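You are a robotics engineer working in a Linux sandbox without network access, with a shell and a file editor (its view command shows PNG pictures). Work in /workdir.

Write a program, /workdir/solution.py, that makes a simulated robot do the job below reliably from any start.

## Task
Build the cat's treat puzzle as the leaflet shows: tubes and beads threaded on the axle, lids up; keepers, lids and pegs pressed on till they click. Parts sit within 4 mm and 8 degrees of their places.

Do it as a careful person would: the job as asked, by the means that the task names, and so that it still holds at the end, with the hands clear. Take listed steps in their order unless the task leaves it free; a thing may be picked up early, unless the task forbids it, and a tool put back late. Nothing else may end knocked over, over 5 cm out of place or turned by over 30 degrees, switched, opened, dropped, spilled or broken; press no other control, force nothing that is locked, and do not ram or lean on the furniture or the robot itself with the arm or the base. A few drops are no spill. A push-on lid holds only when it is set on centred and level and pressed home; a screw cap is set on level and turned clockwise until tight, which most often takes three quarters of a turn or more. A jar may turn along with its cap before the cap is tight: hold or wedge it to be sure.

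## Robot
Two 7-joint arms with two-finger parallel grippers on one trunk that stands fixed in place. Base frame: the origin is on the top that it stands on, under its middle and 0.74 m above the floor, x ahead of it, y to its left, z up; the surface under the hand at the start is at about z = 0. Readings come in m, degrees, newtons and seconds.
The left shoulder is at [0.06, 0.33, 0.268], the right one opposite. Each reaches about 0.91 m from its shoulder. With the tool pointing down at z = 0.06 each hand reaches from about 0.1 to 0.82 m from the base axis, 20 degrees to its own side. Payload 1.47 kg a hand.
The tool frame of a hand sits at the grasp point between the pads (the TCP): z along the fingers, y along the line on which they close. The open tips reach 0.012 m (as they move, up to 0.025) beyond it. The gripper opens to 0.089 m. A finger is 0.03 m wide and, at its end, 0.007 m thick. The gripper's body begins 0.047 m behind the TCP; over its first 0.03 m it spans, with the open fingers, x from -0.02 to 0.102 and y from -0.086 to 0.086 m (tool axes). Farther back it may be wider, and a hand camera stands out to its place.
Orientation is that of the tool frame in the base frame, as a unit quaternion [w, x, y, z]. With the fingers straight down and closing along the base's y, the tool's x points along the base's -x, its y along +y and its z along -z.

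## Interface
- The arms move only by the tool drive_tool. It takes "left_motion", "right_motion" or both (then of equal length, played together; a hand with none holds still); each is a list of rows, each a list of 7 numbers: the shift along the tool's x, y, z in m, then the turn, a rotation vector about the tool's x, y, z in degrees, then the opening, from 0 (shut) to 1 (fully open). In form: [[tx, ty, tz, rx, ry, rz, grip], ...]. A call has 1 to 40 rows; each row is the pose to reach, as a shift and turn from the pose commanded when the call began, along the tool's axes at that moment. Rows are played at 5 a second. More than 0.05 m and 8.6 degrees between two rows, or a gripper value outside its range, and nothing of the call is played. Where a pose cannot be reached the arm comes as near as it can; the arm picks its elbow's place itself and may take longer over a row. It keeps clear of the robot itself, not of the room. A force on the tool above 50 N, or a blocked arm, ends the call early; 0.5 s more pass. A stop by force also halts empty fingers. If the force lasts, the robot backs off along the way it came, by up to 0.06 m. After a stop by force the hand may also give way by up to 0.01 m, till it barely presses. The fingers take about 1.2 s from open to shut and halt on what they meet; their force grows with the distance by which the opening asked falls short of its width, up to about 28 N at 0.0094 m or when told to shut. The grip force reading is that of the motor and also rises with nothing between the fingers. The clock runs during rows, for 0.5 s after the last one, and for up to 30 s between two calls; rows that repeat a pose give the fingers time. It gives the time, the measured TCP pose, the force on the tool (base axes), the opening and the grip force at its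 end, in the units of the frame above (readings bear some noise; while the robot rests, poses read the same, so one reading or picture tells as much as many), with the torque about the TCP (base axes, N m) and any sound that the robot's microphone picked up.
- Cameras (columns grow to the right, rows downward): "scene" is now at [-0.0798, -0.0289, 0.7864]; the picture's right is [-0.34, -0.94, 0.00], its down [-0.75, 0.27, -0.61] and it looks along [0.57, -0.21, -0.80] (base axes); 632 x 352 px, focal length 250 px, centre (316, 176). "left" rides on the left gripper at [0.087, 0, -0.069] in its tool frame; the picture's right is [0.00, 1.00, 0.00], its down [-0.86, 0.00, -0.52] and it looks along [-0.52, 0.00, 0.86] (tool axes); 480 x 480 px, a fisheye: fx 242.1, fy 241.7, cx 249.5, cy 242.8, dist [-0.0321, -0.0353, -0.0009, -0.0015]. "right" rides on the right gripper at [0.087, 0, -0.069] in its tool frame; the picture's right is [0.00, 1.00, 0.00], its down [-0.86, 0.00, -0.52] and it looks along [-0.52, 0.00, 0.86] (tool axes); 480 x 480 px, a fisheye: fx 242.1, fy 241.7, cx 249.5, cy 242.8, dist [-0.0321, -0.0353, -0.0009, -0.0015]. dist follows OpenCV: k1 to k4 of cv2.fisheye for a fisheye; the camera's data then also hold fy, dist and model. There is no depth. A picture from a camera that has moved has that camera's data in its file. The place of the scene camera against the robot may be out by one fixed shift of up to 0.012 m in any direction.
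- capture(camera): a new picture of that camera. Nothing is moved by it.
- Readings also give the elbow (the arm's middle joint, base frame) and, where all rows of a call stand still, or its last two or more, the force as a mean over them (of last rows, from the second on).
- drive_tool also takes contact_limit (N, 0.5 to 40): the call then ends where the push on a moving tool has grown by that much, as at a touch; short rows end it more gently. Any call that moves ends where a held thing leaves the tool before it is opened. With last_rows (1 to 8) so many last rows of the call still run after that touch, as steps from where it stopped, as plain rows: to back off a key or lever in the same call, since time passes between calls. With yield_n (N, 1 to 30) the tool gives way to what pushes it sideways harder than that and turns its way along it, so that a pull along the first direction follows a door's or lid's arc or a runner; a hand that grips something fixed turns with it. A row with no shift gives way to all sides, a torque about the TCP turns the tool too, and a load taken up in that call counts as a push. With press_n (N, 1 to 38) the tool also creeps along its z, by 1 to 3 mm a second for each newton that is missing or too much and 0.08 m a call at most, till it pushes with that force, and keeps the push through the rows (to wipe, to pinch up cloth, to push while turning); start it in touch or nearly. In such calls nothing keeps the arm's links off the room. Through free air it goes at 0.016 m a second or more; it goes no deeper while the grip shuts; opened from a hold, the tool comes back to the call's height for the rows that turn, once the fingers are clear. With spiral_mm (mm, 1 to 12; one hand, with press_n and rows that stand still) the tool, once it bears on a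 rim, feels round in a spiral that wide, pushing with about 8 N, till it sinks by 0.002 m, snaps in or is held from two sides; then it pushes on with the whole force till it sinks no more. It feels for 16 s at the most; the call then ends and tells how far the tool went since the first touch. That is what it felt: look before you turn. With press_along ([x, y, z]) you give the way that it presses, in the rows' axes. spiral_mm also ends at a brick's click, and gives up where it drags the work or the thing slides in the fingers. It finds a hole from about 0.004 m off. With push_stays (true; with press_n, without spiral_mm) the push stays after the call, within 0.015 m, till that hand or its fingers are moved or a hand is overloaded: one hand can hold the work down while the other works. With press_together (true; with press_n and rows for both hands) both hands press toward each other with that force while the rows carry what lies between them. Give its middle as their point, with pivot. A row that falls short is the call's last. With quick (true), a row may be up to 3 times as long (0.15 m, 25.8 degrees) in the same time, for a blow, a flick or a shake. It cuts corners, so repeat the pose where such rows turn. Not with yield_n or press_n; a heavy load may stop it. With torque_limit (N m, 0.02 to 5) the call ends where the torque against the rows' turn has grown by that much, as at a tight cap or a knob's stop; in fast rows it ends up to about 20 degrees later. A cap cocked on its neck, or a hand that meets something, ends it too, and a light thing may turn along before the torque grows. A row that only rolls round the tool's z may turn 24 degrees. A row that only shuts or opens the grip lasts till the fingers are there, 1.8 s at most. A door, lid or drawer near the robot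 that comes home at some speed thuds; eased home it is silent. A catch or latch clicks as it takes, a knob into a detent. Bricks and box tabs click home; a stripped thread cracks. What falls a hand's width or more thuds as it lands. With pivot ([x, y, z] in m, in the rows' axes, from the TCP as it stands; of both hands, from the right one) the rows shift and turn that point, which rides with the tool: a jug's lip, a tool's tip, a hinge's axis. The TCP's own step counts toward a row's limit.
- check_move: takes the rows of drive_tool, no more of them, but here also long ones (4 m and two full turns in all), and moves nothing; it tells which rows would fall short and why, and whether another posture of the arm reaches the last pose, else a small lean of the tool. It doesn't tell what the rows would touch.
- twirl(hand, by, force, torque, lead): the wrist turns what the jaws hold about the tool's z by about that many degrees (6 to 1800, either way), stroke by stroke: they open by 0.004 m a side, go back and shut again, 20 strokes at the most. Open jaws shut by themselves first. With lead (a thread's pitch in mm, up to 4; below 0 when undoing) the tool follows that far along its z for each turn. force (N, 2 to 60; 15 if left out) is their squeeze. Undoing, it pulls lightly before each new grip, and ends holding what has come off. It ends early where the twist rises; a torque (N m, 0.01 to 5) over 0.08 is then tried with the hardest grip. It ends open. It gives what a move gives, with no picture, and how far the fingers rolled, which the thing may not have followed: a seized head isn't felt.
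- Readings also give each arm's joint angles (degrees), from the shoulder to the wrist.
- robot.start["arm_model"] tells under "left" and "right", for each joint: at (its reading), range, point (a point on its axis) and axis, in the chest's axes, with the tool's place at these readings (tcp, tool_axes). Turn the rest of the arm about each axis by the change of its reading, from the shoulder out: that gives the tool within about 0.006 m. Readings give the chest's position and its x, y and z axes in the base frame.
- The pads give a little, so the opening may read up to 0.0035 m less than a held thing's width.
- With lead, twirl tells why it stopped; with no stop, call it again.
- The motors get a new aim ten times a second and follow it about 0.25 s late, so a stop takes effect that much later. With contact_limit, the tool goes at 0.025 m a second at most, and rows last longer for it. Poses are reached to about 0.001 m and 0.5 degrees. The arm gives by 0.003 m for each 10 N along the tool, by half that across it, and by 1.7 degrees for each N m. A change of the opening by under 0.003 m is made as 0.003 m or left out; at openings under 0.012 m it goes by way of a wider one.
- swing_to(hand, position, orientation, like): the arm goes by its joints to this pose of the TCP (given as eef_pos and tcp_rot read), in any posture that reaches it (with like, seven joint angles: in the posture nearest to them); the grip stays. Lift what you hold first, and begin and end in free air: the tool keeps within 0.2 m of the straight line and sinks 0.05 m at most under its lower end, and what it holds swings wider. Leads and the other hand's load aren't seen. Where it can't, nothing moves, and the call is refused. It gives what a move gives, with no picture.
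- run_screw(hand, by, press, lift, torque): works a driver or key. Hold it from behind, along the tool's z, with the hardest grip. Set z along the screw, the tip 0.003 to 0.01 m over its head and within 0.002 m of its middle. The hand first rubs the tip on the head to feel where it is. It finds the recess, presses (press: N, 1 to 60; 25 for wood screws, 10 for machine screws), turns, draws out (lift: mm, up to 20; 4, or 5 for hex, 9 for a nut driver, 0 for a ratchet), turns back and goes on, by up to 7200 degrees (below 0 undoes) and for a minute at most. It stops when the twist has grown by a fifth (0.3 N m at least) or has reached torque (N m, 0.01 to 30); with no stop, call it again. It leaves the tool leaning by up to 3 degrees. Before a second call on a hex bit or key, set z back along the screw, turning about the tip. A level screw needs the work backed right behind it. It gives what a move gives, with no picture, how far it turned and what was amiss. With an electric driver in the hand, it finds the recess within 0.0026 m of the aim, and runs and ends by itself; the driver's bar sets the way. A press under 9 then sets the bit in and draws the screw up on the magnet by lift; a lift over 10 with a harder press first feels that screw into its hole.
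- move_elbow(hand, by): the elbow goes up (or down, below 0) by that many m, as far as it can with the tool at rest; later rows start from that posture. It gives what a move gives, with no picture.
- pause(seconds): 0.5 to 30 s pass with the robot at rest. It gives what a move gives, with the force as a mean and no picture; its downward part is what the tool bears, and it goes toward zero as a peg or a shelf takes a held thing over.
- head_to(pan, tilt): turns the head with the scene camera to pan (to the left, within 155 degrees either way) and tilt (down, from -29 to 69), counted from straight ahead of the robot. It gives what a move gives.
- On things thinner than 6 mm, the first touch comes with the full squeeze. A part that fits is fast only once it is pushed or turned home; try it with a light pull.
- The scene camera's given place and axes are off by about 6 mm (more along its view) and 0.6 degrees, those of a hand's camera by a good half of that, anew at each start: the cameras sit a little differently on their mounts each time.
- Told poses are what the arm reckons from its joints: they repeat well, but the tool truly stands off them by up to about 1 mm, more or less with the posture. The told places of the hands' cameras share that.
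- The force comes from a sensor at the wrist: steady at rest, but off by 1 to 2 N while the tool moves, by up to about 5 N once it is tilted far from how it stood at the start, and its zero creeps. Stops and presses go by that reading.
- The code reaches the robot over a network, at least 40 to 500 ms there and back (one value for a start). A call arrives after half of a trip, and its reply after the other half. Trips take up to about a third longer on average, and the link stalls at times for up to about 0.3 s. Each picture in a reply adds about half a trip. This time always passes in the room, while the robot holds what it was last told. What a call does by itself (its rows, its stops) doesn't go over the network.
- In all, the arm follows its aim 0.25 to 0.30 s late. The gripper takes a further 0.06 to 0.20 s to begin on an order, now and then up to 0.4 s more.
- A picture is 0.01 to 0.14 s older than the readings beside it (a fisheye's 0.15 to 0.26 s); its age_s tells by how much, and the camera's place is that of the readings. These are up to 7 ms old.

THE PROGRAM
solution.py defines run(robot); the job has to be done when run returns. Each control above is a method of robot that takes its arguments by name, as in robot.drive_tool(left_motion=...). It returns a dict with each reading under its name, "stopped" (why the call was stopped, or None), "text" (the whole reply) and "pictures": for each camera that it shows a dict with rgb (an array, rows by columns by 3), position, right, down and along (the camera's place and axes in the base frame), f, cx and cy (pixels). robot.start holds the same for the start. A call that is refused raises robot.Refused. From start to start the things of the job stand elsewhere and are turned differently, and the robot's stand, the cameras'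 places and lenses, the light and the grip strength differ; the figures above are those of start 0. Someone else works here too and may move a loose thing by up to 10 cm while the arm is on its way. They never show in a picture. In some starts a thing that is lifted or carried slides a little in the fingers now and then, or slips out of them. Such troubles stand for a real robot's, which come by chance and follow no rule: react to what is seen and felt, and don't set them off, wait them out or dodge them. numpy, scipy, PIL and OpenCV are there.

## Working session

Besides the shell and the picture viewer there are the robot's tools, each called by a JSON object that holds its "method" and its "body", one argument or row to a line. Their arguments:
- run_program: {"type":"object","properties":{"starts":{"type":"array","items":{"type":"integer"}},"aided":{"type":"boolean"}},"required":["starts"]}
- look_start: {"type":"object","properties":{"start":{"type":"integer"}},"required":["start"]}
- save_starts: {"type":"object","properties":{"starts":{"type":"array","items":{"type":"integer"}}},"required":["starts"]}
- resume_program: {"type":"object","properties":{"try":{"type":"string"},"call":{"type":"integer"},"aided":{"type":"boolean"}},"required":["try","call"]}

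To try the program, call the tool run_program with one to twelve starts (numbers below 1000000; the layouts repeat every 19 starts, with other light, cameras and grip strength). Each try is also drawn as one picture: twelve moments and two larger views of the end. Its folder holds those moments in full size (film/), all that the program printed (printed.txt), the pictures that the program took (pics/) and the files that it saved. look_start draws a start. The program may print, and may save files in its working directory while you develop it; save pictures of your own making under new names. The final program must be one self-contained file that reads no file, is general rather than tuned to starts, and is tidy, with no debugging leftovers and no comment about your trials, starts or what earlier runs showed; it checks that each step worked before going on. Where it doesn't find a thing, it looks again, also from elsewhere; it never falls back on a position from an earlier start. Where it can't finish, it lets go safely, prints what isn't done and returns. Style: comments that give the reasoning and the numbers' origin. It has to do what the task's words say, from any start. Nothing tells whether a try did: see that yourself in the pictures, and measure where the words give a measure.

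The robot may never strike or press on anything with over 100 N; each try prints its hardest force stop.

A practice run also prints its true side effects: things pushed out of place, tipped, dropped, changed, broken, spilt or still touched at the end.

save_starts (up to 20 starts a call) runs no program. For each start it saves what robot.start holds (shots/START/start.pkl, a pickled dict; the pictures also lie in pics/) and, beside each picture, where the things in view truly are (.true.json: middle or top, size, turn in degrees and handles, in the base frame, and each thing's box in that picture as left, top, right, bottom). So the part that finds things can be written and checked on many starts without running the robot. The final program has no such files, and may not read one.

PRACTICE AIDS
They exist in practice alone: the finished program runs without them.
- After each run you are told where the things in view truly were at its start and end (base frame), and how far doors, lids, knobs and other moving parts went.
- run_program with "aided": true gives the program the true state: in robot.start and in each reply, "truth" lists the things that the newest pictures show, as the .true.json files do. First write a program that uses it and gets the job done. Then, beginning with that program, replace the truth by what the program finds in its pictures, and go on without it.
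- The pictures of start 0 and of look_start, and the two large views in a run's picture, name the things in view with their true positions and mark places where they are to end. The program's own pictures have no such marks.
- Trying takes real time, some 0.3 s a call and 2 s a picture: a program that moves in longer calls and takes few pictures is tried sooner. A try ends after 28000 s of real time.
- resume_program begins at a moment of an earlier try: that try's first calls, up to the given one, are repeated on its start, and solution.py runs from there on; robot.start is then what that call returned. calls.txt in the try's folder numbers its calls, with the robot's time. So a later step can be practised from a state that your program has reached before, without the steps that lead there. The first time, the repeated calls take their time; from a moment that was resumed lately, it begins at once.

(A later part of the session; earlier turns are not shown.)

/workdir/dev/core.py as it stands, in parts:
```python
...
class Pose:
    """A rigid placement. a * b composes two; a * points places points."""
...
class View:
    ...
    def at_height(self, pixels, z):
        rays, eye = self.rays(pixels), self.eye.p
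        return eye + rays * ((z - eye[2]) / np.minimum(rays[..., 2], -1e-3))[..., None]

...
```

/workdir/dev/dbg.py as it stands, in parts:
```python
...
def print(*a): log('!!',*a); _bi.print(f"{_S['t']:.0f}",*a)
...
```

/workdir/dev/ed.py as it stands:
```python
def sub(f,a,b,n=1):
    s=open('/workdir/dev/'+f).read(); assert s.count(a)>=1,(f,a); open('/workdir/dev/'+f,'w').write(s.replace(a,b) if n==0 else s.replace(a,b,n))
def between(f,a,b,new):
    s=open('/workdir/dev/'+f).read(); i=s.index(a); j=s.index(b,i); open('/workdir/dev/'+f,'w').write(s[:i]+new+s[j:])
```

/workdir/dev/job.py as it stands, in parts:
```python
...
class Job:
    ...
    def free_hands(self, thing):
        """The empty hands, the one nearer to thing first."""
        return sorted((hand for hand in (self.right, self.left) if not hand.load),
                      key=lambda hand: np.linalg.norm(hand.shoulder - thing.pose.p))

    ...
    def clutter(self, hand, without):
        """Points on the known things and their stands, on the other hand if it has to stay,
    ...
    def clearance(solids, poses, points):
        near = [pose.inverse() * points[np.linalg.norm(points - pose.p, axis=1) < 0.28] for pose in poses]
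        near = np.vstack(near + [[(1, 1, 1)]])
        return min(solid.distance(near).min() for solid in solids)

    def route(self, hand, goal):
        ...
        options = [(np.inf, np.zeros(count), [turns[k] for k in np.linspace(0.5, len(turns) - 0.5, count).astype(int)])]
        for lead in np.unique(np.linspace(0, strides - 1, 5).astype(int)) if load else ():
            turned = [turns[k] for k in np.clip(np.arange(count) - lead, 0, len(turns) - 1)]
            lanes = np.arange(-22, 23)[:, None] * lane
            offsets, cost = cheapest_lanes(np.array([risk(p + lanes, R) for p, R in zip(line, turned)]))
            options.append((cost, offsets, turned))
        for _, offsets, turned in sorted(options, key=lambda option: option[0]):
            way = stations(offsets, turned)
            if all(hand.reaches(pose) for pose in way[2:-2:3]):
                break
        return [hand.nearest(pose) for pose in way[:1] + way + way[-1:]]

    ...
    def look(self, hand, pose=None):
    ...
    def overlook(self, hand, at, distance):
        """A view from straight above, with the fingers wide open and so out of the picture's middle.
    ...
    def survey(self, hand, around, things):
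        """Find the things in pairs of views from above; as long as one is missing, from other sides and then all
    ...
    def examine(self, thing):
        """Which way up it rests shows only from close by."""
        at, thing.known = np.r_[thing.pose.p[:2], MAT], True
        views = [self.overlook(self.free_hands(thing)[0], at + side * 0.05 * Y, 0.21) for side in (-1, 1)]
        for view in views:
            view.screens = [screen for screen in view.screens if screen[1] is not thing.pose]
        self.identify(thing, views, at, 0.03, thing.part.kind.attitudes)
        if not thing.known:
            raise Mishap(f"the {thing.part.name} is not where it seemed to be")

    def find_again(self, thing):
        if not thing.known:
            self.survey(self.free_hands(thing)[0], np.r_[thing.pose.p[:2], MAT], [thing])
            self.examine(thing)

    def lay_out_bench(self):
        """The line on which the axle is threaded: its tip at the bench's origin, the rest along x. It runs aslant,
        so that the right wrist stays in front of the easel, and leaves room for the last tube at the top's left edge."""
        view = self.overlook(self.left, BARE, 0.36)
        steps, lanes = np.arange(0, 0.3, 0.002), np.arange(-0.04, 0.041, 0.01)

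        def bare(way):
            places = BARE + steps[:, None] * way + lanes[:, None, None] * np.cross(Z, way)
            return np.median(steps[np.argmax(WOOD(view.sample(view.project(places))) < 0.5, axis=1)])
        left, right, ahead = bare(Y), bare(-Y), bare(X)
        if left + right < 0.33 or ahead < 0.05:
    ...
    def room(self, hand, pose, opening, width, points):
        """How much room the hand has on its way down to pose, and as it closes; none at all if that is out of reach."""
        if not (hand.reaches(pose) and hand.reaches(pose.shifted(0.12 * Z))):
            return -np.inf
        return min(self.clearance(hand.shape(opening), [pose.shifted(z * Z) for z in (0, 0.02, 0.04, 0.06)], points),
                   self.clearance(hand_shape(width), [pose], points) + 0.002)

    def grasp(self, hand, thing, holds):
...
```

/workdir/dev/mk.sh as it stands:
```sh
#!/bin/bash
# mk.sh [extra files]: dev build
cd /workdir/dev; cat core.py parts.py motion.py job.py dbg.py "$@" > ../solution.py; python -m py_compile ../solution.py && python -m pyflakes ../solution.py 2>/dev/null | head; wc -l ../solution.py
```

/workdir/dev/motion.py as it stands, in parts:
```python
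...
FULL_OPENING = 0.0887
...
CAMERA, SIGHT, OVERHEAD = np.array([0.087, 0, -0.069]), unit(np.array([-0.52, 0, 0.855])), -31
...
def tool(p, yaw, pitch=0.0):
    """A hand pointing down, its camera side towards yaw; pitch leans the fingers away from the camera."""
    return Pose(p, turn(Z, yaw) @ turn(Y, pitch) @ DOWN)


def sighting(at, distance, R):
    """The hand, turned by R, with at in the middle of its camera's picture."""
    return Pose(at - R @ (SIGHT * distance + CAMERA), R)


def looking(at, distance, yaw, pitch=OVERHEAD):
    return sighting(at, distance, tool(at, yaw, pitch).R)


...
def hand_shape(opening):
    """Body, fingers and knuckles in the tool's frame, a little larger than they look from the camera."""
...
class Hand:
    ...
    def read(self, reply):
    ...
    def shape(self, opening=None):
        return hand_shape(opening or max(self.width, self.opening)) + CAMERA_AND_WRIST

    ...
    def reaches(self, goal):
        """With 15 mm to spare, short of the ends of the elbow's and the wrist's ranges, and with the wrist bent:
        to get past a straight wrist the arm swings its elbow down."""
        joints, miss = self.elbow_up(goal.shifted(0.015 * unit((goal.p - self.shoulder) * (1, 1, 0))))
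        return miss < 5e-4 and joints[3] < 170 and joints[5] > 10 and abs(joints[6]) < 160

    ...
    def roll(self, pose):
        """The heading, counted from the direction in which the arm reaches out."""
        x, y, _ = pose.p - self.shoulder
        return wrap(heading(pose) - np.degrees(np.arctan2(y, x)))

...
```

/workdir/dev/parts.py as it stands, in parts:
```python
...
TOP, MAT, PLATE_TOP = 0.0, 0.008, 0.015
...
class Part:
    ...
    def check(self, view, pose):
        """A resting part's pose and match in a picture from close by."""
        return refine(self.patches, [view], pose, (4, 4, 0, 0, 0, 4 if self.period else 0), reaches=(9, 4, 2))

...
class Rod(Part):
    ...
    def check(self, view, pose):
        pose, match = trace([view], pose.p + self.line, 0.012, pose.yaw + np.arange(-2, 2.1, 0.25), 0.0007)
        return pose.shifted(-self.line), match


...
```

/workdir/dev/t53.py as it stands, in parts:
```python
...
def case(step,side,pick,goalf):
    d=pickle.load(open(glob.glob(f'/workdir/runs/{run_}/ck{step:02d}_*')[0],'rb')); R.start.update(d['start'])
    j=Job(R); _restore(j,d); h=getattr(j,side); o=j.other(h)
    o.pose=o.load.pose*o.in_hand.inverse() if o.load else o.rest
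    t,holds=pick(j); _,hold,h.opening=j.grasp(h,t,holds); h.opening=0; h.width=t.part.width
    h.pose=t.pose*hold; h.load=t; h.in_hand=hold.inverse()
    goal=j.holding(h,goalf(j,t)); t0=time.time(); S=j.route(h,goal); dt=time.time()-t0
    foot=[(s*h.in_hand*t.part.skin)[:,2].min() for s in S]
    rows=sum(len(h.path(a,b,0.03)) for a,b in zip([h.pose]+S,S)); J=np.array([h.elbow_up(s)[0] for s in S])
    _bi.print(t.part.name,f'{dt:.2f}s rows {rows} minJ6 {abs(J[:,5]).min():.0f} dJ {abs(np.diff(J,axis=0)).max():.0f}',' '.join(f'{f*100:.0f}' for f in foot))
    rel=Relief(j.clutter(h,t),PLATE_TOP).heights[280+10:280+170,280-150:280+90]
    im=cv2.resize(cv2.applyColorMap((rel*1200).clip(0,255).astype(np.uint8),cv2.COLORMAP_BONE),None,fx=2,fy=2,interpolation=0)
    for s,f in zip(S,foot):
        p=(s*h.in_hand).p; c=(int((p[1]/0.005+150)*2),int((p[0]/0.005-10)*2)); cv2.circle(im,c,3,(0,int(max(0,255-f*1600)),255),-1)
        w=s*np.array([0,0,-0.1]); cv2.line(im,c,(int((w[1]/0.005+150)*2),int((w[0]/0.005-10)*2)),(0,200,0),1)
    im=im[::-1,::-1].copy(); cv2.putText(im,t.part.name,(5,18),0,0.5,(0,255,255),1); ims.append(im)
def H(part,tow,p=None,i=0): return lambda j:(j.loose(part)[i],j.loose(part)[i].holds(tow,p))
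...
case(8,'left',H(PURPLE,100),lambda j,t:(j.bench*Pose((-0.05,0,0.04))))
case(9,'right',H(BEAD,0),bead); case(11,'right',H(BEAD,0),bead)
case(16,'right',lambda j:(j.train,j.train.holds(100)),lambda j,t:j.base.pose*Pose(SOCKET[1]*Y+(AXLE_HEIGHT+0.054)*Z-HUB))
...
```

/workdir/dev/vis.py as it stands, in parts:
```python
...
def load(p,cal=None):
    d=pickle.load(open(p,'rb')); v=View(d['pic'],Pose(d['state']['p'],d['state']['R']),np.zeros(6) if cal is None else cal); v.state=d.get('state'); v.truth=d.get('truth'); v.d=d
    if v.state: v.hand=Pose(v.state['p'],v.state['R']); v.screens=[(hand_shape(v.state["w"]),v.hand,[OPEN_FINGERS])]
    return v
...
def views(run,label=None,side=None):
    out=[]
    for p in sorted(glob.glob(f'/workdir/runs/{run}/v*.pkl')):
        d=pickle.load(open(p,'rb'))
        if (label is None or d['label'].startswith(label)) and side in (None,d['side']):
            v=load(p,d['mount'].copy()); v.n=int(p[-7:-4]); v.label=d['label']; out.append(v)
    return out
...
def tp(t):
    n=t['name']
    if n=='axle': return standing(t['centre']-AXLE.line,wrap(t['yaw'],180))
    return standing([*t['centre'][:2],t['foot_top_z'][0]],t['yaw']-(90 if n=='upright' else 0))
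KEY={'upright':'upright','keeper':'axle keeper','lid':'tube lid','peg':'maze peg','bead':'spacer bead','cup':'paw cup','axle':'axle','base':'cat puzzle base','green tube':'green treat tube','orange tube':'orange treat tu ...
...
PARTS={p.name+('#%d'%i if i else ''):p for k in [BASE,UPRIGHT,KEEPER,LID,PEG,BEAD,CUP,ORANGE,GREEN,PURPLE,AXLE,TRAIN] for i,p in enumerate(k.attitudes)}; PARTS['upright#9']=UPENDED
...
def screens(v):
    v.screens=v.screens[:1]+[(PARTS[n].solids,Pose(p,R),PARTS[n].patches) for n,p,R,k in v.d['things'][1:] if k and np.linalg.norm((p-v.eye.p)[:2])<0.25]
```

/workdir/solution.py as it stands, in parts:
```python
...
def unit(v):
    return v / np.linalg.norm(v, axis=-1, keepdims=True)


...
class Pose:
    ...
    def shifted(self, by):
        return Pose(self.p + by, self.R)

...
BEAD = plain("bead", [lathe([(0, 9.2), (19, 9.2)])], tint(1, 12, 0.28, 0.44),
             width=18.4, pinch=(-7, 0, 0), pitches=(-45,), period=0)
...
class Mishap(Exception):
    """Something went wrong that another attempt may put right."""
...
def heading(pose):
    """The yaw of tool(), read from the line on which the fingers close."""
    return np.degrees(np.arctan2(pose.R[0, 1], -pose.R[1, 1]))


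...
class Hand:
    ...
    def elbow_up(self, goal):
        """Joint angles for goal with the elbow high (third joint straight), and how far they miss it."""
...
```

```bash
cd /workdir/dev; cat > t60.py <<'E'
exec(open('vis.py').read())
import collections
res=collections.defaultdict(list)
for run in sorted(glob.glob('/workdir/runs/02[0-3]_start*')):
    V=[v for v in views(run.split('/')[-1],'overlook<') if 'find_again' in v.label or 'survey<set_out' in v.label]
    for a,b in zip(V[::2],V[1::2]):
        if a.label!=b.label: continue
        kind=a.label.split('<')[1]+('0' if 'set_out' in a.label else '')
        mid=np.mean([v.at_height(v.centre,MAT) for v in (a,b)],0)
        if kind=='survey0':
            T=[(PARTS[[k for k,n in KEY.items() if n==t['name']][0]],tp(t)) for t in a.truth if t['name'] in KEY.values() and t['name'] not in('axle','cat puzzle base')]
            for v in (a,b): v.screens=v.screens[:1]+[(p.solids,q,p.patches) for p,q in T]
        else:
            T=[(PARTS[n],Pose(p,R)) for n,p,R,k in a.d['things'][1:] if k and p[2]<0.01 and 'axle' not in n]; screens(a); screens(b)
        for part,q in T:
            if np.linalg.norm((q.p-mid)[:2])<0.15:
                res[kind,part.name].append(round(max(part.check(v,q)[1] for v in (a,b)),2))
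for k in sorted(res): print(k,len(res[k]),sorted(res[k])[:10])
E
python t60.py | sed 's/np.float64//g'
```

```text
('examine', 'bead') 15 [(0.67), (1.0), (1.0), (1.0), (1.0), (1.0), (1.0), (1.0), (1.0), (1.0)]
('examine', 'cup') 2 [(0.89), (0.92)]
('examine', 'keeper') 24 [(0.17), (0.17), (0.17), (0.17), (0.17), (0.72), (0.77), (0.78), (0.79), (0.88)]
('examine', 'lid') 2 [(1.0), (1.0)]
('examine', 'peg') 31 [(0.99), (1.0), (1.0), (1.0), (1.0), (1.0), (1.0), (1.0), (1.0), (1.0)]
('examine', 'purple tube') 2 [(0.93), (0.98)]
('examine', 'upright') 10 [(0.89), (0.9), (0.91), (0.91), (0.92), (0.99), (0.99), (0.99), (0.99), (1.0)]
('survey', 'bead') 20 [(0.93), (0.96), (0.97), (1.0), (1.0), (1.0), (1.0), (1.0), (1.0), (1.0)]
('survey', 'cup') 2 [(1.0), (1.0)]
('survey', 'green tube') 21 [(0.78), (0.79), (0.79), (0.8), (0.81), (0.85), (0.89), (0.9), (0.92), (0.94)]
('survey', 'keeper') 29 [(0.33), (0.33), (0.33), (0.33), (0.33), (0.91), (0.92), (0.96), (0.96), (0.98)]
('survey', 'lid') 27 [(1.0), (1.0), (1.0), (1.0), (1.0), (1.0), (1.0), (1.0), (1.0), (1.0)]
('survey', 'peg') 37 [(1.0), (1.0), (1.0), (1.0), (1.0), (1.0), (1.0), (1.0), (1.0), (1.0)]
('survey', 'purple tube') 3 [(0.97), (0.99), (1.0)]
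('survey', 'upright') 10 [(1.0), (1.0), (1.0), (1.0), (1.0), (1.0), (1.0), (1.0), (1.0), (1.0)]
('survey0', 'bead') 60 [(1.0), (1.0), (1.0), (1.0), (1.0), (1.0), (1.0), (1.0), (1.0), (1.0)]
('survey0', 'cup') 30 [(0.76), (0.77), (0.82), (0.82), (0.86), (0.87), (0.87), (0.89), (0.92), (0.92)]
('survey0', 'green tube') 15 [(0.96), (0.97), (0.98), (0.98), (0.98), (0.98), (0.98), (0.98), (0.99), (0.99)]
('survey0', 'keeper') 62 [(0.82), (0.83), (0.88), (0.9), (0.9), (0.92), (0.92), (0.94), (0.94), (0.94)]
('survey0', 'lid') 43 [(1.0), (1.0), (1.0), (1.0), (1.0), (1.0), (1.0), (1.0), (1.0), (1.0)]
('survey0', 'orange tube') 15 [(0.97), (0.97), (0.97), (0.99), (0.99), (1.0), (1.0), (1.0), (1.0), (1.0)]
('survey0', 'peg') 31 [(1.0), (1.0), (1.0), (1.0), (1.0), (1.0), (1.0), (1.0), (1.0), (1.0)]
('survey0', 'purple tube') 15 [(0.85), (0.86), (0.86), (0.86), (0.86), (0.87), (0.89), (0.9), (0.91), (0.91)]
('survey0', 'upright') 62 [(0.94), (0.95), (0.96), (0.96), (0.96), (0.96), (0.96), (0.96), (0.97), (0.97)]
```

```bash
cd /workdir/dev; python - <<'E'
from ed import *
sub('job.py','''            raise Mishap(f"the {thing.part.name} is not where it seemed to be")

    def find_again(self, thing):
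        if not thing.known:
            self.survey(self.free_hands(thing)[0], np.r_[thing.pose.p[:2], MAT], [thing])
            self.examine(thing)
''','''            raise Mishap(f"the {thing.part.name} is not where it seemed to be")
        return views

    def find_again(self, first):
        """What moved it may have moved the loose things around it as well, and those would be in the fingers' way."""
        lost = [] if first.known else [first]
        for thing in lost:
            self.survey(self.free_hands(thing)[0], np.r_[thing.pose.p[:2], MAT], [thing])
            views = self.examine(thing)
            for other in self.kit:
                near = other.known and other.pose.p[2] < 0.02 and np.linalg.norm(other.pose.p - thing.pose.p) < 0.15
                if near and other not in lost + self.threaded + [self.axle] and not other.seat:
                    pose, match = max((other.part.check(view, other.pose) for view in views), key=lambda fitted: fitted[1])
                    if match < 0.5 or np.linalg.norm(pose.p - other.pose.p) > 0.004:
                        other.known = False
                        lost.append(other)
''',1)
s=open('t53.py').read().replace("case(9,'right',H(BEAD,0),bead); case(11,'right',H(BEAD,0),bead)","case(9,'right',H(BEAD,-80),bead); case(11,'right',H(BEAD,-80),bead)").replace("minJ6 {abs(J[:,5]).min():.0f}","head {heading(h.pose):.0f} minJ6 {J[:,5].min():.0f}")
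open('t53.py','w').write(s)
E
./mk.sh; for r in 023_start16 022_start20 022_start11; do python t53.py $r | cut -c1-150; done
cat > t61.py <<'E'
import os,sys,glob,pickle,time
os.makedirs('/tmp/fk',exist_ok=True); os.chdir('/tmp/fk')
exec(open('/workdir/solution.py').read())
class R: start=pickle.load(open('/workdir/shots/3/start.pkl','rb'))
j=Job(R); import collections; res=collections.defaultdict(list)
for f in sorted(glob.glob('/workdir/runs/02[0-3]_start*/v*.pkl')):
    d=pickle.load(open(f,'rb')); h=getattr(j,d['side']); J,miss=h.elbow_up(Pose(d['state']['p'],d['state']['R']))
    res[d['side'][0]+' '+'<'.join(d['label'].split('<')[:1]+d['label'].split('<')[-1:])].append(round(J[5]))
for k in sorted(res):
    if min(res[k])<22: _bi.print(k,len(res[k]),sorted(res[k])[:8])
E
python t61.py
```

```text
1747 ../solution.py
upright 1.11s rows 134 head 179 minJ6 46 dJ 316 4 4 4 4 4 4 4 4 4 4 4 4 4 3 3 3 3 3 3 3 3 3 3 3 3 3 3 3 3 3 3 3 3 3 3 3 3 4 6 6 6 7 7 7 7
purple tube 0.17s rows 20 head 92 minJ6 38 dJ 11 3 3 4 5 5 5 4 4 4 4 4 4 4 4 4 4
bead 0.48s rows 47 head -75 minJ6 40 dJ 8 4 4 5 6 6 6 6 6 6 6 5 3 3 3 3 3 3 3 3 3 3 3 3 3 3 3 3 3 3 3 3 3 4 4 4 4 6 8 10 12 12 14 14 15 15 15
bead 0.41s rows 48 head -75 minJ6 36 dJ 8 3 3 3 3 4 5 6 6 6 6 6 6 6 5 3 3 3 3 3 3 3 3 3 3 3 3 4 5 7 8 8 8 7 5 3 3 3 4 3 3 4 4 5 7 9 10 11 11
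threaded axle 0.19s rows 30 head 100 minJ6 44 dJ 6 3 3 3 3 3 3 3 3 3 3 3 5 8 10 13 13 13 16 16 16 16 16 16
keeper 0.14s rows 31 head 90 minJ6 41 dJ 4 6 6 7 7 7 7 7 4 3 4 7 9 10 13 15 16 16 16 17 17 17
lid 0.30s rows 33 head 92 minJ6 47 dJ 13 3 3 3 3 3 3 3 3 3 3 3 3 3 6 9 11 14 16 16 16 18 18 18
peg 0.07s rows 16 head 0 minJ6 44 dJ 4 9 9 9 9 7 7 7 7 7 7 7 7 7
cup 0.10s rows 20 head 0 minJ6 47 dJ 5 3 3 3 3 3 3 3 3 3 4 4 6 6 6 5 5 5
upright 1.06s rows 135 head 178 minJ6 46 dJ 318 4 4 4 4 4 4 4 4 4 4 4 4 4 3 3 3 3 3 3 3 3 3 3 3 3 3 3 3 3 3 3 3 3 3 3 3 3 3 5 6 6 6 7 7 7 7
purple tube 0.14s rows 20 head 87 minJ6 36 dJ 9 3 3 6 6 6 4 4 4 4 4 4 4 4 3 4 4 4
bead 0.39s rows 49 head -75 minJ6 36 dJ 8 4 4 4 4 4 4 5 6 7 8 9 10 10 10 10 9 7 5 3 3 3 3 3 3 3 3 3 3 3 3 3 3 3 3 3 3 4 6 8 9 10 12 13 14 14 15 15 15
bead 0.35s rows 47 head -75 minJ6 40 dJ 8 5 5 6 6 6 6 6 6 6 6 5 3 3 3 3 3 3 3 3 3 3 3 3 3 3 3 3 3 3 3 3 3 3 3 3 3 3 3 4 4 5 6 7 9 9 9
threaded axle 0.19s rows 32 head 100 minJ6 45 dJ 8 3 3 3 3 3 3 3 3 3 3 3 3 5 8 10 13 16 16 16 16 16 16 16
keeper 0.15s rows 24 head 90 minJ6 39 dJ 6 7 7 7 7 7 9 11 13 14 14 14 16 16 16 16 16 16 17 17 17
lid 0.17s rows 31 head 87 minJ6 44 dJ 8 3 3 3 3 3 3 4 4 4 4 4 3 3 3 5 7 9 11 14 16 16 16 18 18 18
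peg 0.08s rows 17 head 0 minJ6 44 dJ 8 9 9 9 9 7 7 7 7 7 7 7 7 7 7
cup 0.11s rows 23 head 0 minJ6 44 dJ 6 3 3 3 4 7 7 7 7 7 6 4 3 3 3 6 6 5 5
upright 0.96s rows 133 head 180 minJ6 46 dJ 316 4 4 4 4 4 4 4 4 4 4 4 4 4 3 3 3 3 3 3 3 3 3 3 3 3 3 3 3 3 3 3 3 3 3 3 3 4 6 6 6 7 7 7 7
purple tube 0.12s rows 22 head 87 minJ6 37 dJ 9 3 3 6 6 6 6 5 4 4 4 4 4 4 4 4 4
bead 0.48s rows 48 head -75 minJ6 36 dJ 8 3 3 4 4 4 4 5 6 6 6 6 6 6 5 3 3 3 3 3 3 4 4 4 4 4 3 3 3 3 3 3 3 3 3 3 3 3 4 6 8 9 11 12 14 15 15 15 15
bead 0.51s rows 46 head -75 minJ6 40 dJ 8 4 4 5 6 6 6 6 6 6 6 5 3 3 3 3 3 3 4 4 4 4 4 4 4 3 3 3 3 3 3 3 3 3 3 3 3 3 3 4 5 5 6 7 9 9 9
threaded axle 0.26s rows 30 head 100 minJ6 40 dJ 5 3 3 3 3 3 3 3 3 3 3 3 3 3 3 3 3 5 7 9 11 14 16 16 16 16
keeper 0.24s rows 33 head 90 minJ6 42 dJ 11 5 5 6 6 6 6 6 6 3 3 3 3 4 6 9 11 14 16 16 17 17 17
lid 0.18s rows 28 head 86 minJ6 35 dJ 11 3 3 3 3 3 3 3 3 3 3 3 3 6 8 11 14 16 16 16 18 18 18
peg 0.16s rows 15 head 0 minJ6 36 dJ 10 3 3 3 5 6 7 7 7 7 7 7 7 7 7 7
cup 0.18s rows 19 head 0 minJ6 47 dJ 10 3 3 3 3 3 3 3 5 7 7 7 7 7 7 7 5 5 5
l calibrate<set_out 75 [4, 5, 5, 5, 6, 6, 7, 8]
l overlook<fit_lid 4 [-6, -5, 19, 20]
l overlook<set_out 45 [19, 19, 19, 19, 19, 19, 19, 19]
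l pick<thread_tube 28 [18, 18, 18, 19, 19, 19, 20, 21]
r calibrate<set_out 75 [11, 11, 11, 11, 12, 12, 12, 13]
r overlook<fit_keeper 20 [-1, -1, 0, 0, 0, 3, 3, 3]
r overlook<fit_upright 30 [8, 8, 8, 8, 8, 13, 13, 13]
r overlook<hang_axle 1 [21]
r overlook<set_out 77 [14, 14, 14, 14, 14, 14, 14, 14]
r overlook<thread_bead 84 [-4, -4, 0, 0, 0, 1, 5, 8]
r pick<thread_bead 27 [15, 16, 16, 16, 17, 17, 17, 17]
r space_tubes<space_tubes 11 [18, 18, 18, 18, 18, 18, 20, 20]
r thread<thread_tube 31 [21, 21, 22, 22, 22, 22, 22, 22]
```

```bash
cd /workdir/dev; python - <<'E'
from ed import *
between('motion.py','    def reaches(self, goal):','    def roll(self, pose):','''    def reaches(self, goal, bend=10):
        """With 15 mm to spare, short of the ends of the elbow's and the wrist's ranges, and with this much bend
        in the wrist: to get past a straight wrist, the arm swings its elbow down."""
        joints, miss = self.elbow_up(goal.shifted(0.015 * unit((goal.p - self.shoulder) * (1, 1, 0))))
        return miss < 5e-4 and joints[3] < 170 and joints[5] > bend and abs(joints[6]) < 160

    def nearest(self, pose):
        """pose, drawn towards the middle of the arm's range until it is in reach."""
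        for _ in range(20):
            if self.reaches(pose, bend=-np.inf):
                break
            pose = pose.shifted(0.02 * unit((self.shoulder + 0.4 * X - pose.p) * (1, 1, 0)))
        return pose

''')
between('job.py','    def overlook(self, hand, at, distance):','    # ------------------------------------------------------------ finding things','''    def overlook(self, hand, at, distance):
        """A view from as nearly straight above as the wrist allows, with the fingers wide open and so out of the
        picture's middle. A hand with a load stays turned as it is, or the tubes could slide off the axle."""
        at = np.array([max(at[0], 0.4 if at[1] < self.easel[1] + 0.08 else 0.28), at[1], at[2]])
        x, y, _ = at - hand.shoulder
        if hand.load:
            pose = hand.nearest(sighting(at, distance, hand.pose.R))
        else:
            poses = [hand.nearest(looking(at, distance, np.degrees(np.arctan2(y, x)), pitch)) for pitch in (OVERHEAD, -20, -10)]
            pose, hand.opening = next(filter(hand.reaches, poses), poses[-1]), FULL_OPENING
        points = self.clutter(hand, hand.load)
        while pose.p[2] < 0.3 and self.clearance(hand.shape(), [pose], points) < 0.02:
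            pose = hand.nearest(pose.shifted(0.02 * Z))
        return self.look(hand, pose)

''')
E
cat ed.py; grep -n "def roll\|def reaches\|def nearest" motion.py; grep -n "finding things\|def overlook" job.py; ./mk.sh; python - <<'E'
import os,pickle
os.chdir('/tmp/fk'); exec(open('/workdir/solution.py').read())
class R: start=pickle.load(open('/workdir/shots/3/start.pkl','rb'))
j=Job(R); h=j.right
for d in (0.21,0.33):
  for pitch in (-31,-20,-10):
    _bi.print(d,pitch,[round(h.elbow_up(looking(np.array([x,-0.33,MAT]),d,0,pitch))[0][5]) for x in np.arange(0.4,0.8,0.05)])
for pitch in (0,-15,-30,-40):
    _bi.print('hold',pitch,[round(h.elbow_up(tool((x,-0.33,0.04),0,pitch))[0][5]) for x in np.arange(0.3,0.8,0.05)])
h=j.left
for x in (0.42,0.45,0.48):
    _bi.print('axle',[round(h.elbow_up(tool((x,y,0.03),0,-30))[0][5]) for y in (0.0,0.05,0.1,0.2)],[round(h.elbow_up(tool((x,y,0.15),0,-30))[0][5]) for y in (0.0,0.05,0.1,0.2)])
E
```

```text
def sub(f,a,b,n=1):
    s=open('/workdir/dev/'+f).read(); assert s.count(a)>=1,(f,a); open('/workdir/dev/'+f,'w').write(s.replace(a,b) if n==0 else s.replace(a,b,n))
def between(f,a,b,new):
    s=open('/workdir/dev/'+f).read(); i=s.index(a); j=s.index(b,i); open('/workdir/dev/'+f,'w').write(s[:i]+new+s[j:])
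127:    def reaches(self, goal, bend=10):
133:    def nearest(self, pose):
141:    def roll(self, pose):
158:    def overlook(self, hand, at, distance):
173:    # ------------------------------------------------------------ finding things
1748 ../solution.py
0.21 -31 [4, -5, -6, -6, -3, 0, 4, 8]
0.21 -20 [18, 15, 14, 15, 18, 21, 25, 30]
0.21 -10 [31, 29, 30, 32, 35, 39, 44, 51]
0.33 -31 [40, 29, 23, 20, 19, 20, 22, 25]
0.33 -20 [44, 39, 37, 37, 38, 40, 44, 49]
0.33 -10 [51, 50, 50, 52, 55, 59, 66, 82]
hold 0 [26, 25, 26, 28, 31, 35, 40, 45, 52, 62]
hold -15 [8, 1, 2, 4, 7, 11, 15, 20, 26, 32]
hold -30 [82, -33, -29, -25, -21, -16, -11, -6, 0, 6]
hold -40 [89, -66, -55, -48, -41, -35, -29, -24, -18, -11]
axle [21, 18, 15, 9] [30, 26, 22, 14]
axle [20, 17, 14, 8] [29, 25, 21, 12]
axle [19, 16, 13, 7] [28, 24, 20, 11]
```

```bash
cd /workdir/dev; python - <<'E'
from ed import *
between('motion.py','    def reaches(self, goal, bend=10):','    def roll(self, pose):','''    def reaches(self, goal):
        """With 15 mm to spare, and short of the ends of the elbow's and the wrist's ranges."""
        joints, miss = self.elbow_up(goal.shifted(0.015 * unit((goal.p - self.shoulder) * (1, 1, 0))))
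        return miss < 5e-4 and joints[3] < 170 and abs(joints[6]) < 160

    def at_ease(self, goal):
        """In reach and with the wrist bent: to get past a straight wrist, the arm swings its elbow far down."""
        return self.reaches(goal) and self.elbow_up(goal)[0][5] > 10

    def nearest(self, pose):
        """pose, drawn towards the middle of the arm's range until it is in reach."""
        for _ in range(20):
            if self.reaches(pose):
                break
            pose = pose.shifted(0.02 * unit((self.shoulder + 0.4 * X - pose.p) * (1, 1, 0)))
        return pose

''')
sub('job.py','next(filter(hand.reaches, poses)','next(filter(hand.at_ease, poses)')
sub('job.py','if all(hand.reaches(pose) for pose in way[2:-2:3]):','if all(hand.at_ease(pose) for pose in way[2:-2:3]):')
sub('job.py','''        """How much room the hand has on its way down to pose, and as it closes; none at all if that is out of reach."""''',
'''        """How much room the hand has on its way down to pose, and as it closes. A pose that the arm can't take
        at ease has none to spare, and so is a last resort."""''')
sub('job.py','''                   self.clearance(hand_shape(width), [pose], points) + 0.002)
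''','''                   self.clearance(hand_shape(width), [pose], points) + 0.002, np.inf if hand.at_ease(pose) else 0)
''')
E
./mk.sh; python t53.py 023_start16 | cut -c1-100
```

```text
1752 ../solution.py
upright 1.26s rows 134 head 179 minJ6 46 dJ 316 4 4 4 4 4 4 4 4 4 4 4 4 4 3 3 3 3 3 3 3 3 3 3 3 3 3 
purple tube 0.20s rows 20 head 92 minJ6 38 dJ 11 3 3 4 5 5 5 4 4 4 4 4 4 4 4 4 4
bead 0.60s rows 47 head -75 minJ6 40 dJ 8 4 4 5 6 6 6 6 6 6 6 5 3 3 3 3 3 3 3 3 3 3 3 3 3 3 3 3 3 3 
bead 0.50s rows 48 head -75 minJ6 36 dJ 8 3 3 3 3 4 5 6 6 6 6 6 6 6 5 3 3 3 3 3 3 3 3 3 3 3 3 4 5 7 
threaded axle 0.23s rows 30 head 100 minJ6 44 dJ 6 3 3 3 3 3 3 3 3 3 3 3 5 8 10 13 13 13 16 16 16 16
keeper 0.22s rows 31 head 90 minJ6 41 dJ 4 6 6 7 7 7 7 7 4 3 4 7 9 10 13 15 16 16 16 17 17 17
lid 0.38s rows 33 head 92 minJ6 47 dJ 13 3 3 3 3 3 3 3 3 3 3 3 3 3 6 9 11 14 16 16 16 18 18 18
peg 0.09s rows 16 head 0 minJ6 44 dJ 4 9 9 9 9 7 7 7 7 7 7 7 7 7
cup 0.16s rows 20 head 0 minJ6 47 dJ 5 3 3 3 3 3 3 3 3 3 4 4 6 6 6 5 5 5
```

{"method": "run_program", "body": {
  "starts": [19,22,25,24],
  "aided": true
}}

```text
start 19: the program ran to its end; ended at 1047 s after 466 calls; force stops 0; side effects: none; picture: runs/024_start19/film.png
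truly, at the start (base frame, m): cat puzzle base middle [0.542, -0.225, 0.021], turned 108.0 degrees; upright middle [0.454, -0.643, 0.072], turned 94.0 degrees; upright middle [0.534, -0.638, 0.072], turned -86.0 degrees; axle middle [0.548, 0.026, 0.023], turned 5.0 degrees; orange treat tube middle [0.541, 0.106, 0.052], turned 95.0 degrees; green treat tube middle [0.442, 0.097, 0.052], turned 95.0 degrees; purple treat tube middle [0.641, 0.115, 0.052], turned 95.0 degrees; spacer bead middle [0.644, -0.64, 0.018], turned 94.0 degrees; spacer bead middle [0.64, -0.581, 0.018], turned 94.0 degrees; paw cup middle [0.635, -0.491, 0.025], turned 94.0 degrees; axle keeper middle [0.45, -0.573, 0.016], turned 94.0 degrees; axle keeper middle [0.529, -0.568, 0.016], turned 94.0 degrees; tube lid middle [0.633, 0.204, 0.015], turned 95.0 degrees; tube lid middle [0.534, 0.196, 0.015], turned 95.0 degrees; tube lid middle [0.434, 0.187, 0.015], turned 95.0 degrees; maze peg middle [0.436, -0.519, 0.03], turned 94.0 degrees
truly, at the end (base frame, m): cat puzzle base middle [0.541, -0.205, 0.021], turned 105.0 degrees; upright middle [0.46, -0.588, 0.03], turned 96.0 degrees; upright middle [0.531, -0.617, 0.031], turned 159.0 degrees; axle middle [0.548, 0.026, 0.023], turned 5.0 degrees; orange treat tube middle [0.541, 0.106, 0.052], turned 95.0 degrees; green treat tube middle [0.442, 0.097, 0.052], turned 95.0 degrees; purple treat tube middle [0.641, 0.115, 0.052], turned 95.0 degrees; spacer bead middle [0.656, -0.623, 0.018], turned 98.0 degrees; spacer bead middle [0.648, -0.565, 0.018], turned 98.0 degrees; paw cup middle [0.637, -0.481, 0.025], turned 97.0 degrees; axle keeper middle [0.457, -0.567, 0.016], turned 96.0 degrees; axle keeper middle [0.526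, -0.608, 0.016], turned 7.0 degrees; tube lid middle [0.633, 0.204, 0.015], turned 95.0 degrees; tube lid middle [0.534, 0.196, 0.015], turned 95.0 degrees; tube lid middle [0.434, 0.187, 0.015], turned 95.0 degrees; maze peg middle [0.439, -0.507, 0.03], turned 108.0 degrees
172 fit_upright: the right arm fell short
353 fit_upright: not found: upright
518 fit_upright: not found: upright
691 fit_upright: not found: upright
866 fit_upright: not found: upright
1038 fit_upright: not found: upright
1046 Not done: first upright, second upright, purple tube, first bead, green tube, second bead, pushing the axle on, orange tube, centring the axle, letting go of the axle, hanging the axle, spacing the tubes, first keeper, second keeper, lid on the orange tube, lid on the green tube, lid on the purple tube, peg 1, peg 2, peg 3, peg 4, cup
1046 end 466 calls 144 pics

start 22: the program ran to its end; ended at 1128 s after 647 calls; force stops 0; side effects: none; picture: runs/024_start22/film.png
truly, at the start (base frame, m): cat puzzle base middle [0.531, -0.243, 0.021], turned 92.0 degrees; upright middle [0.445, -0.635, 0.072], turned 90.0 degrees; upright middle [0.525, -0.635, 0.072], turned -90.0 degrees; axle middle [0.567, 0.022, 0.023], turned -3.0 degrees; orange treat tube middle [0.57, 0.102, 0.052], turned 87.0 degrees; green treat tube middle [0.47, 0.106, 0.052], turned 87.0 degrees; purple treat tube middle [0.67, 0.098, 0.052], turned 87.0 degrees; spacer bead middle [0.635, -0.645, 0.018], turned 90.0 degrees; spacer bead middle [0.635, -0.585, 0.018], turned 90.0 degrees; paw cup middle [0.635, -0.495, 0.025], turned 90.0 degrees; axle keeper middle [0.445, -0.565, 0.016], turned 90.0 degrees; axle keeper middle [0.525, -0.565, 0.016], turned 90.0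 degrees; tube lid middle [0.674, 0.187, 0.015], turned 87.0 degrees; tube lid middle [0.574, 0.192, 0.015], turned 87.0 degrees; tube lid middle [0.474, 0.196, 0.015], turned 87.0 degrees; maze peg middle [0.435, -0.51, 0.03], turned 90.0 degrees
truly, at the end (base frame, m): cat puzzle base middle [0.53, -0.244, 0.021], turned 91.0 degrees; upright middle [0.483, -0.36, 0.079], turned 91.0 degrees; upright middle [0.478, -0.13, 0.079], turned -89.0 degrees; orange treat tube middle [0.483, -0.321, 0.104], turned 91.0 degrees; green treat tube middle [0.481, -0.245, 0.104], turned 91.0 degrees; purple treat tube middle [0.479, -0.168, 0.104], turned 91.0 degrees; paw cup middle [0.58, -0.142, 0.032], turned 92.0 degrees; axle keeper middle [0.483, -0.36, 0.144], turned 91.0 degrees; axle keeper middle [0.478, -0.13, 0.144], turned 91.0 degrees; tube lid middle [0.479, -0.168, 0.148], turned 91.0 degrees; tube lid middle [0.481, -0.245, 0.148], turned 91.0 degrees; tube lid middle [0.483, -0.321, 0.148], turned 92.0 degrees; maze peg middle [0.568, -0.314, 0.037], turned 92.0 degrees; maze peg middle [0.599, -0.266, 0.038], turned 91.0 degrees; maze peg middle [0.601, -0.362, 0.037], turned 91.0 degrees; maze peg middle [0.565, -0.219, 0.037], turned 91.0 degrees
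1128 The puzzle is built.
1128 end 647 calls 84 pics

start 25: the program ran to its end; ended at 1373 s after 725 calls; force stops 0; side effects: none; picture: runs/024_start25/film.png
truly, at the start (base frame, m): cat puzzle base middle [0.495, -0.232, 0.021], turned 86.0 degrees; upright middle [0.455, -0.633, 0.072], turned 93.0 degrees; upright middle [0.534, -0.629, 0.072], turned -87.0 degrees; axle middle [0.549, 0.039, 0.023], turned 3.0 degrees; orange treat tube middle [0.545, 0.119, 0.052], turned 93.0 degrees; green treat tube middle [0.445, 0.114, 0.052], turned 93.0 degrees; purple treat tube middle [0.645, 0.124, 0.052], turned 93.0 degrees; spacer bead middle [0.645, -0.634, 0.018], turned 93.0 degrees; spacer bead middle [0.642, -0.574, 0.018], turned 93.0 degrees; paw cup middle [0.637, -0.484, 0.025], turned 93.0 degrees; axle keeper middle [0.451, -0.563, 0.016], turned 93.0 degrees; axle keeper middle [0.531, -0.559, 0.016], turned 93.0 degrees; tube lid middle [0.64, 0.214, 0.015], turned 93.0 degrees; tube lid middle [0.54, 0.209, 0.015], turned 93.0 degrees; tube lid middle [0.44, 0.203, 0.015], turned 93.0 degrees; maze peg middle [0.438, -0.509, 0.03], turned 93.0 degrees
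truly, at the end (base frame, m): cat puzzle base middle [0.495, -0.232, 0.021], turned 86.0 degrees; upright middle [0.437, -0.343, 0.079], turned 86.0 degrees; upright middle [0.454, -0.113, 0.079], turned -94.0 degrees; orange treat tube middle [0.441, -0.302, 0.104], turned 86.0 degrees; green treat tube middle [0.446, -0.227, 0.104], turned 86.0 degrees; purple treat tube middle [0.451, -0.152, 0.104], turned 86.0 degrees; spacer bead middle [0.443, -0.265, 0.124], turned 176.0 degrees; spacer bead middle [0.449, -0.189, 0.124], turned 176.0 degrees; paw cup middle [0.553, -0.135, 0.032], turned 89.0 degrees; axle keeper middle [0.454, -0.113, 0.144], turned 86.0 degrees; axle keeper middle [0.437, -0.343, 0.144], turned 86.0 degrees; tube lid middle [0.451, -0.152, 0.148], turned -94.0 degrees; tube lid middle [0.446, -0.227, 0.148], turned 86.0 degrees; tube lid middle [0.441, -0.302, 0.148], turned 87.0 degrees; maze peg middle [0.526, -0.306, 0.038], turned 89.0 degrees; maze peg middle [0.561, -0.26, 0.037], turned 89.0 degrees
900 fit_lid: the lid is not where it seemed to be, or out of reach
1373 The puzzle is built.
1373 end 725 calls 98 pics

start 24: the program ran to its end; ended at 1254 s after 700 calls; force stops 0; side effects: none; picture: runs/024_start24/film.png
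truly, at the start (base frame, m): cat puzzle base middle [0.565, -0.231, 0.021], turned 107.0 degrees; upright middle [0.452, -0.643, 0.072], turned 92.0 degrees; upright middle [0.532, -0.64, 0.072], turned -88.0 degrees; axle middle [0.557, 0.047, 0.023], turned -2.0 degrees; orange treat tube middle [0.559, 0.127, 0.052], turned 88.0 degrees; green treat tube middle [0.459, 0.13, 0.052], turned 88.0 degrees; purple treat tube middle [0.659, 0.124, 0.052], turned 88.0 degrees; spacer bead middle [0.642, -0.647, 0.018], turned 92.0 degrees; spacer bead middle [0.64, -0.587, 0.018], turned 92.0 degrees; paw cup middle [0.638, -0.497, 0.025], turned 92.0 degrees; axle keeper middle [0.45, -0.573, 0.016], turned 92.0 degrees; axle keeper middle [0.53, -0.57, 0.016], turned 92.0 degrees; tube lid middle [0.662, 0.214, 0.015], turned 88.0 degrees; tube lid middle [0.562, 0.217, 0.015], turned 88.0 degrees; tube lid middle [0.462, 0.22, 0.015], turned 88.0 degrees; maze peg middle [0.438, -0.518, 0.03], turned 92.0 degrees
truly, at the end (base frame, m): cat puzzle base middle [0.563, -0.232, 0.021], turned 107.0 degrees; upright middle [0.549, -0.356, 0.079], turned 107.0 degrees; upright middle [0.483, -0.136, 0.079], turned -73.0 degrees; orange treat tube middle [0.538, -0.318, 0.104], turned 107.0 degrees; green treat tube middle [0.516, -0.246, 0.104], turned 107.0 degrees; purple treat tube middle [0.493, -0.171, 0.104], turned 107.0 degrees; paw cup middle [0.583, -0.122, 0.032], turned 109.0 degrees; axle keeper middle [0.549, -0.356, 0.144], turned 107.0 degrees; axle keeper middle [0.483, -0.136, 0.144], turned 107.0 degrees; tube lid middle [0.493, -0.171, 0.148], turned 106.0 degrees; tube lid middle [0.516, -0.246, 0.148], turned 106.0 degrees; tube lid middle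 [0.538, -0.318, 0.148], turned 106.0 degrees; maze peg middle [0.618, -0.291, 0.037], turned 109.0 degrees; maze peg middle [0.591, -0.199, 0.037], turned 109.0 degrees; maze peg middle [0.663, -0.327, 0.037], turned 109.0 degrees; maze peg middle [0.635, -0.235, 0.038], turned 108.0 degrees
801 fit_lid: the lid slipped out of the fingers
1253 The puzzle is built.
1253 end 700 calls 92 pics
```

```bash
cd /workdir/dev; awk '/STEP 6/,0' ../runs/024_start19/log.txt | head -64 | cut -c1-185
```

```text
   135 c72 STEP 6 fit_upright
   143 c77   pic 20 r pocket_side<fit_upright
   143 c77     fit check upright d [-0.2 -0.1  0. ] [0.  0.  0.2] m 0.92 vs truth [0.9 0.9 0.  0.1]
   143 c77  pocket -1 4.1171233624725065
   147 c80   pic 21 r pick<take_by<fit_upright
   147 c80     fit check upright d [0.3 0.1 0. ] [ 0.   0.  -0.4] m 0.97 vs truth [ 1.1  1.   0.  -0.2]
   152 c82     touch close_on<pick<take_by< short -0.2 [ 535.3 -637.2  107.8] F [ 0.3  0.  -0.1]
   154 c83     grip 0.000 w 0.016 F [ 0.1 -0.1 -0.1] J [  3  33 -42 102  26  55 -54]
   162 c86   pic 22 r carry_over<lower<fit_upright
   162 c86       truth cat puzzle base [0.542, -0.21, 0.021] yaw 106.0 tilt 0
   162 c86       truth upright [0.466, -0.514, 0.03] yaw 95.0 tilt 86
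   162 c86       truth upright [0.461, -0.133, 0.097] yaw -72.0 tilt 3
   162 c86       truth spacer bead [0.661, -0.553, 0.018] yaw 96.0 tilt 0
   162 c86       truth spacer bead [0.655, -0.495, 0.018] yaw 97.0 tilt 0
   162 c86       truth paw cup [0.646, -0.412, 0.025] yaw 96.0 tilt 0
   162 c86       truth axle keeper [0.464, -0.493, 0.016] yaw 95.0 tilt 0
   162 c86       truth axle keeper [0.546, -0.392, 0.016] yaw -3.0 tilt 0
   162 c86       truth maze peg [0.448, -0.432, 0.03] yaw 107.0 tilt 0
   162 c86     load upright slid [0. 0. 0.] refit [ 1.8 -0.6 -4.8] m 0.25 vs truth [-2.7  2.  37.6  0.5]
   162 c86     fit check_base base d [-0.6 15.6  0. ] [ 0.  0. -2.] m 1.00 vs truth [ 0.1  0.9 -0.5  0.2]
   165 c89   pic 23 r carry_over<lower<fit_upright
   165 c89       truth cat puzzle base [0.541, -0.206, 0.021] yaw 105.0 tilt 0
   165 c89       truth upright [0.466, -0.121, 0.097] yaw -75.0 tilt 7
   165 c89     load upright slid [0. 0. 0.] refit [ 2.5 -1.2 -3.9] m 0.20 tilt 7 vs truth [-3.3  6.  37.7  0.7]
   165 c89     fit check_base base d [-0.7  4.2  0. ] [ 0.   0.  -0.5] m 1.00 vs truth [ 0.4  1.1 -0.5  0.7]
   169 c91    STOP stopped in row 6 (right hand): the force on the tool changed by as muc None drive<touch<lower<fit_upright
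   169 c91     touch lower<fit_upright short 44.3 [ 463.9 -106.9  153.2] F [ 1.2 -2.7  0.6]
   170 c93   pic 24 r lower<fit_upright
   170 c93       truth upright [0.468, -0.118, 0.079] yaw -75.0 tilt 13
   170 c93     load upright slid [0. 0. 0.] refit [ 2.9  1.2 -1.1] m 0.19 tilt 13 vs truth [-4.9 11.7 38.6  0.7]
   172 c94 !! fit_upright: the right arm fell short
   182 c97    STOP stopped in row 7 (right hand): the force on the tool changed by as muc None drive<touch<set_down<put_back
   182 c97     touch set_down<put_back short 31.9 [ 534.2 -637.5  135.8] F [0.3 1.8 0.1]
   183 c98     grip 0.034 w 0.034 F [ 0.3  0.  -0.4] J [  2  29 -41 101  22  57 -51]
   189 c102   pic 25 r overlook<survey<find_again<stand_up<fit_upright
   189 c102       truth upright [0.46, -0.588, 0.03] yaw 96.0 tilt 86
   189 c102       truth upright [0.531, -0.617, 0.031] yaw 159.0 tilt 90
   189 c102       truth spacer bead [0.656, -0.623, 0.018] yaw 98.0 tilt 0
   189 c102       truth spacer bead [0.648, -0.565, 0.018] yaw 98.0 tilt 0
   189 c102       truth paw cup [0.637, -0.481, 0.025] yaw 97.0 tilt 0
   189 c102       truth axle keeper [0.457, -0.567, 0.016] yaw 96.0 tilt 0
   189 c102       truth axle keeper [0.526, -0.608, 0.016] yaw 7.0 tilt 0
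   189 c102       truth maze peg [0.439, -0.507, 0.03] yaw 108.0 tilt 0
   193 c105   pic 26 r overlook<survey<find_again<stand_up<fit_upright
   193 c105     find upright
   193 c105     find upright#1 0.52 tilt 90 [ 12.2   3.1  -3.  -62.2]
   193 c105     find upright#2 0.79 tilt 86 [ -4.6   3.3 -14.    3.4] 0.52 tilt 90 [  0.9   2.3 -15.  -62.5] 0.52 tilt 90 [  1.    2.3 -15.  -62.3]
   193 c105    identified False [ 533.8 -636.3    8. ] 4
   203 c108   pic 27 r overlook<survey<find_again<stand_up<fit_upright
   206 c111   pic 28 r overlook<survey<find_again<stand_up<fit_upright
   206 c111     find upright
   206 c111     find upright#1 0.46 tilt 90 [ 10.4  -0.2  -3.  -62.6]
   206 c111     find upright#2 0.41 tilt 90 [  3.8  -1.  -15.  -62.7] 0.40 tilt 90 [  3.7  -1.  -15.  -62.7]
   206 c111    identified False [ 533.8 -636.3    8. ] 4
   217 c114   pic 29 r overlook<survey<find_again<stand_up<fit_upright
   221 c117   pic 30 r overlook<survey<find_again<stand_up<fit_upright
   221 c117     find upright 0.42 tilt 86 [  6.6 -51.   42.    3.4]
   221 c117     find upright#1 0.47 tilt 86 [-9.2 -1.9 -2.   4.2]
   221 c117     find upright#2
   221 c117    identified False [ 533.8 -636.3    8. ] 4
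   232 c120   pic 31 r overlook<survey<find_again<stand_up<fit_upright
   235 c123   pic 32 r overlook<survey<find_again<stand_up<fit_upright
   235 c123     find upright
   235 c123     find upright#1
```

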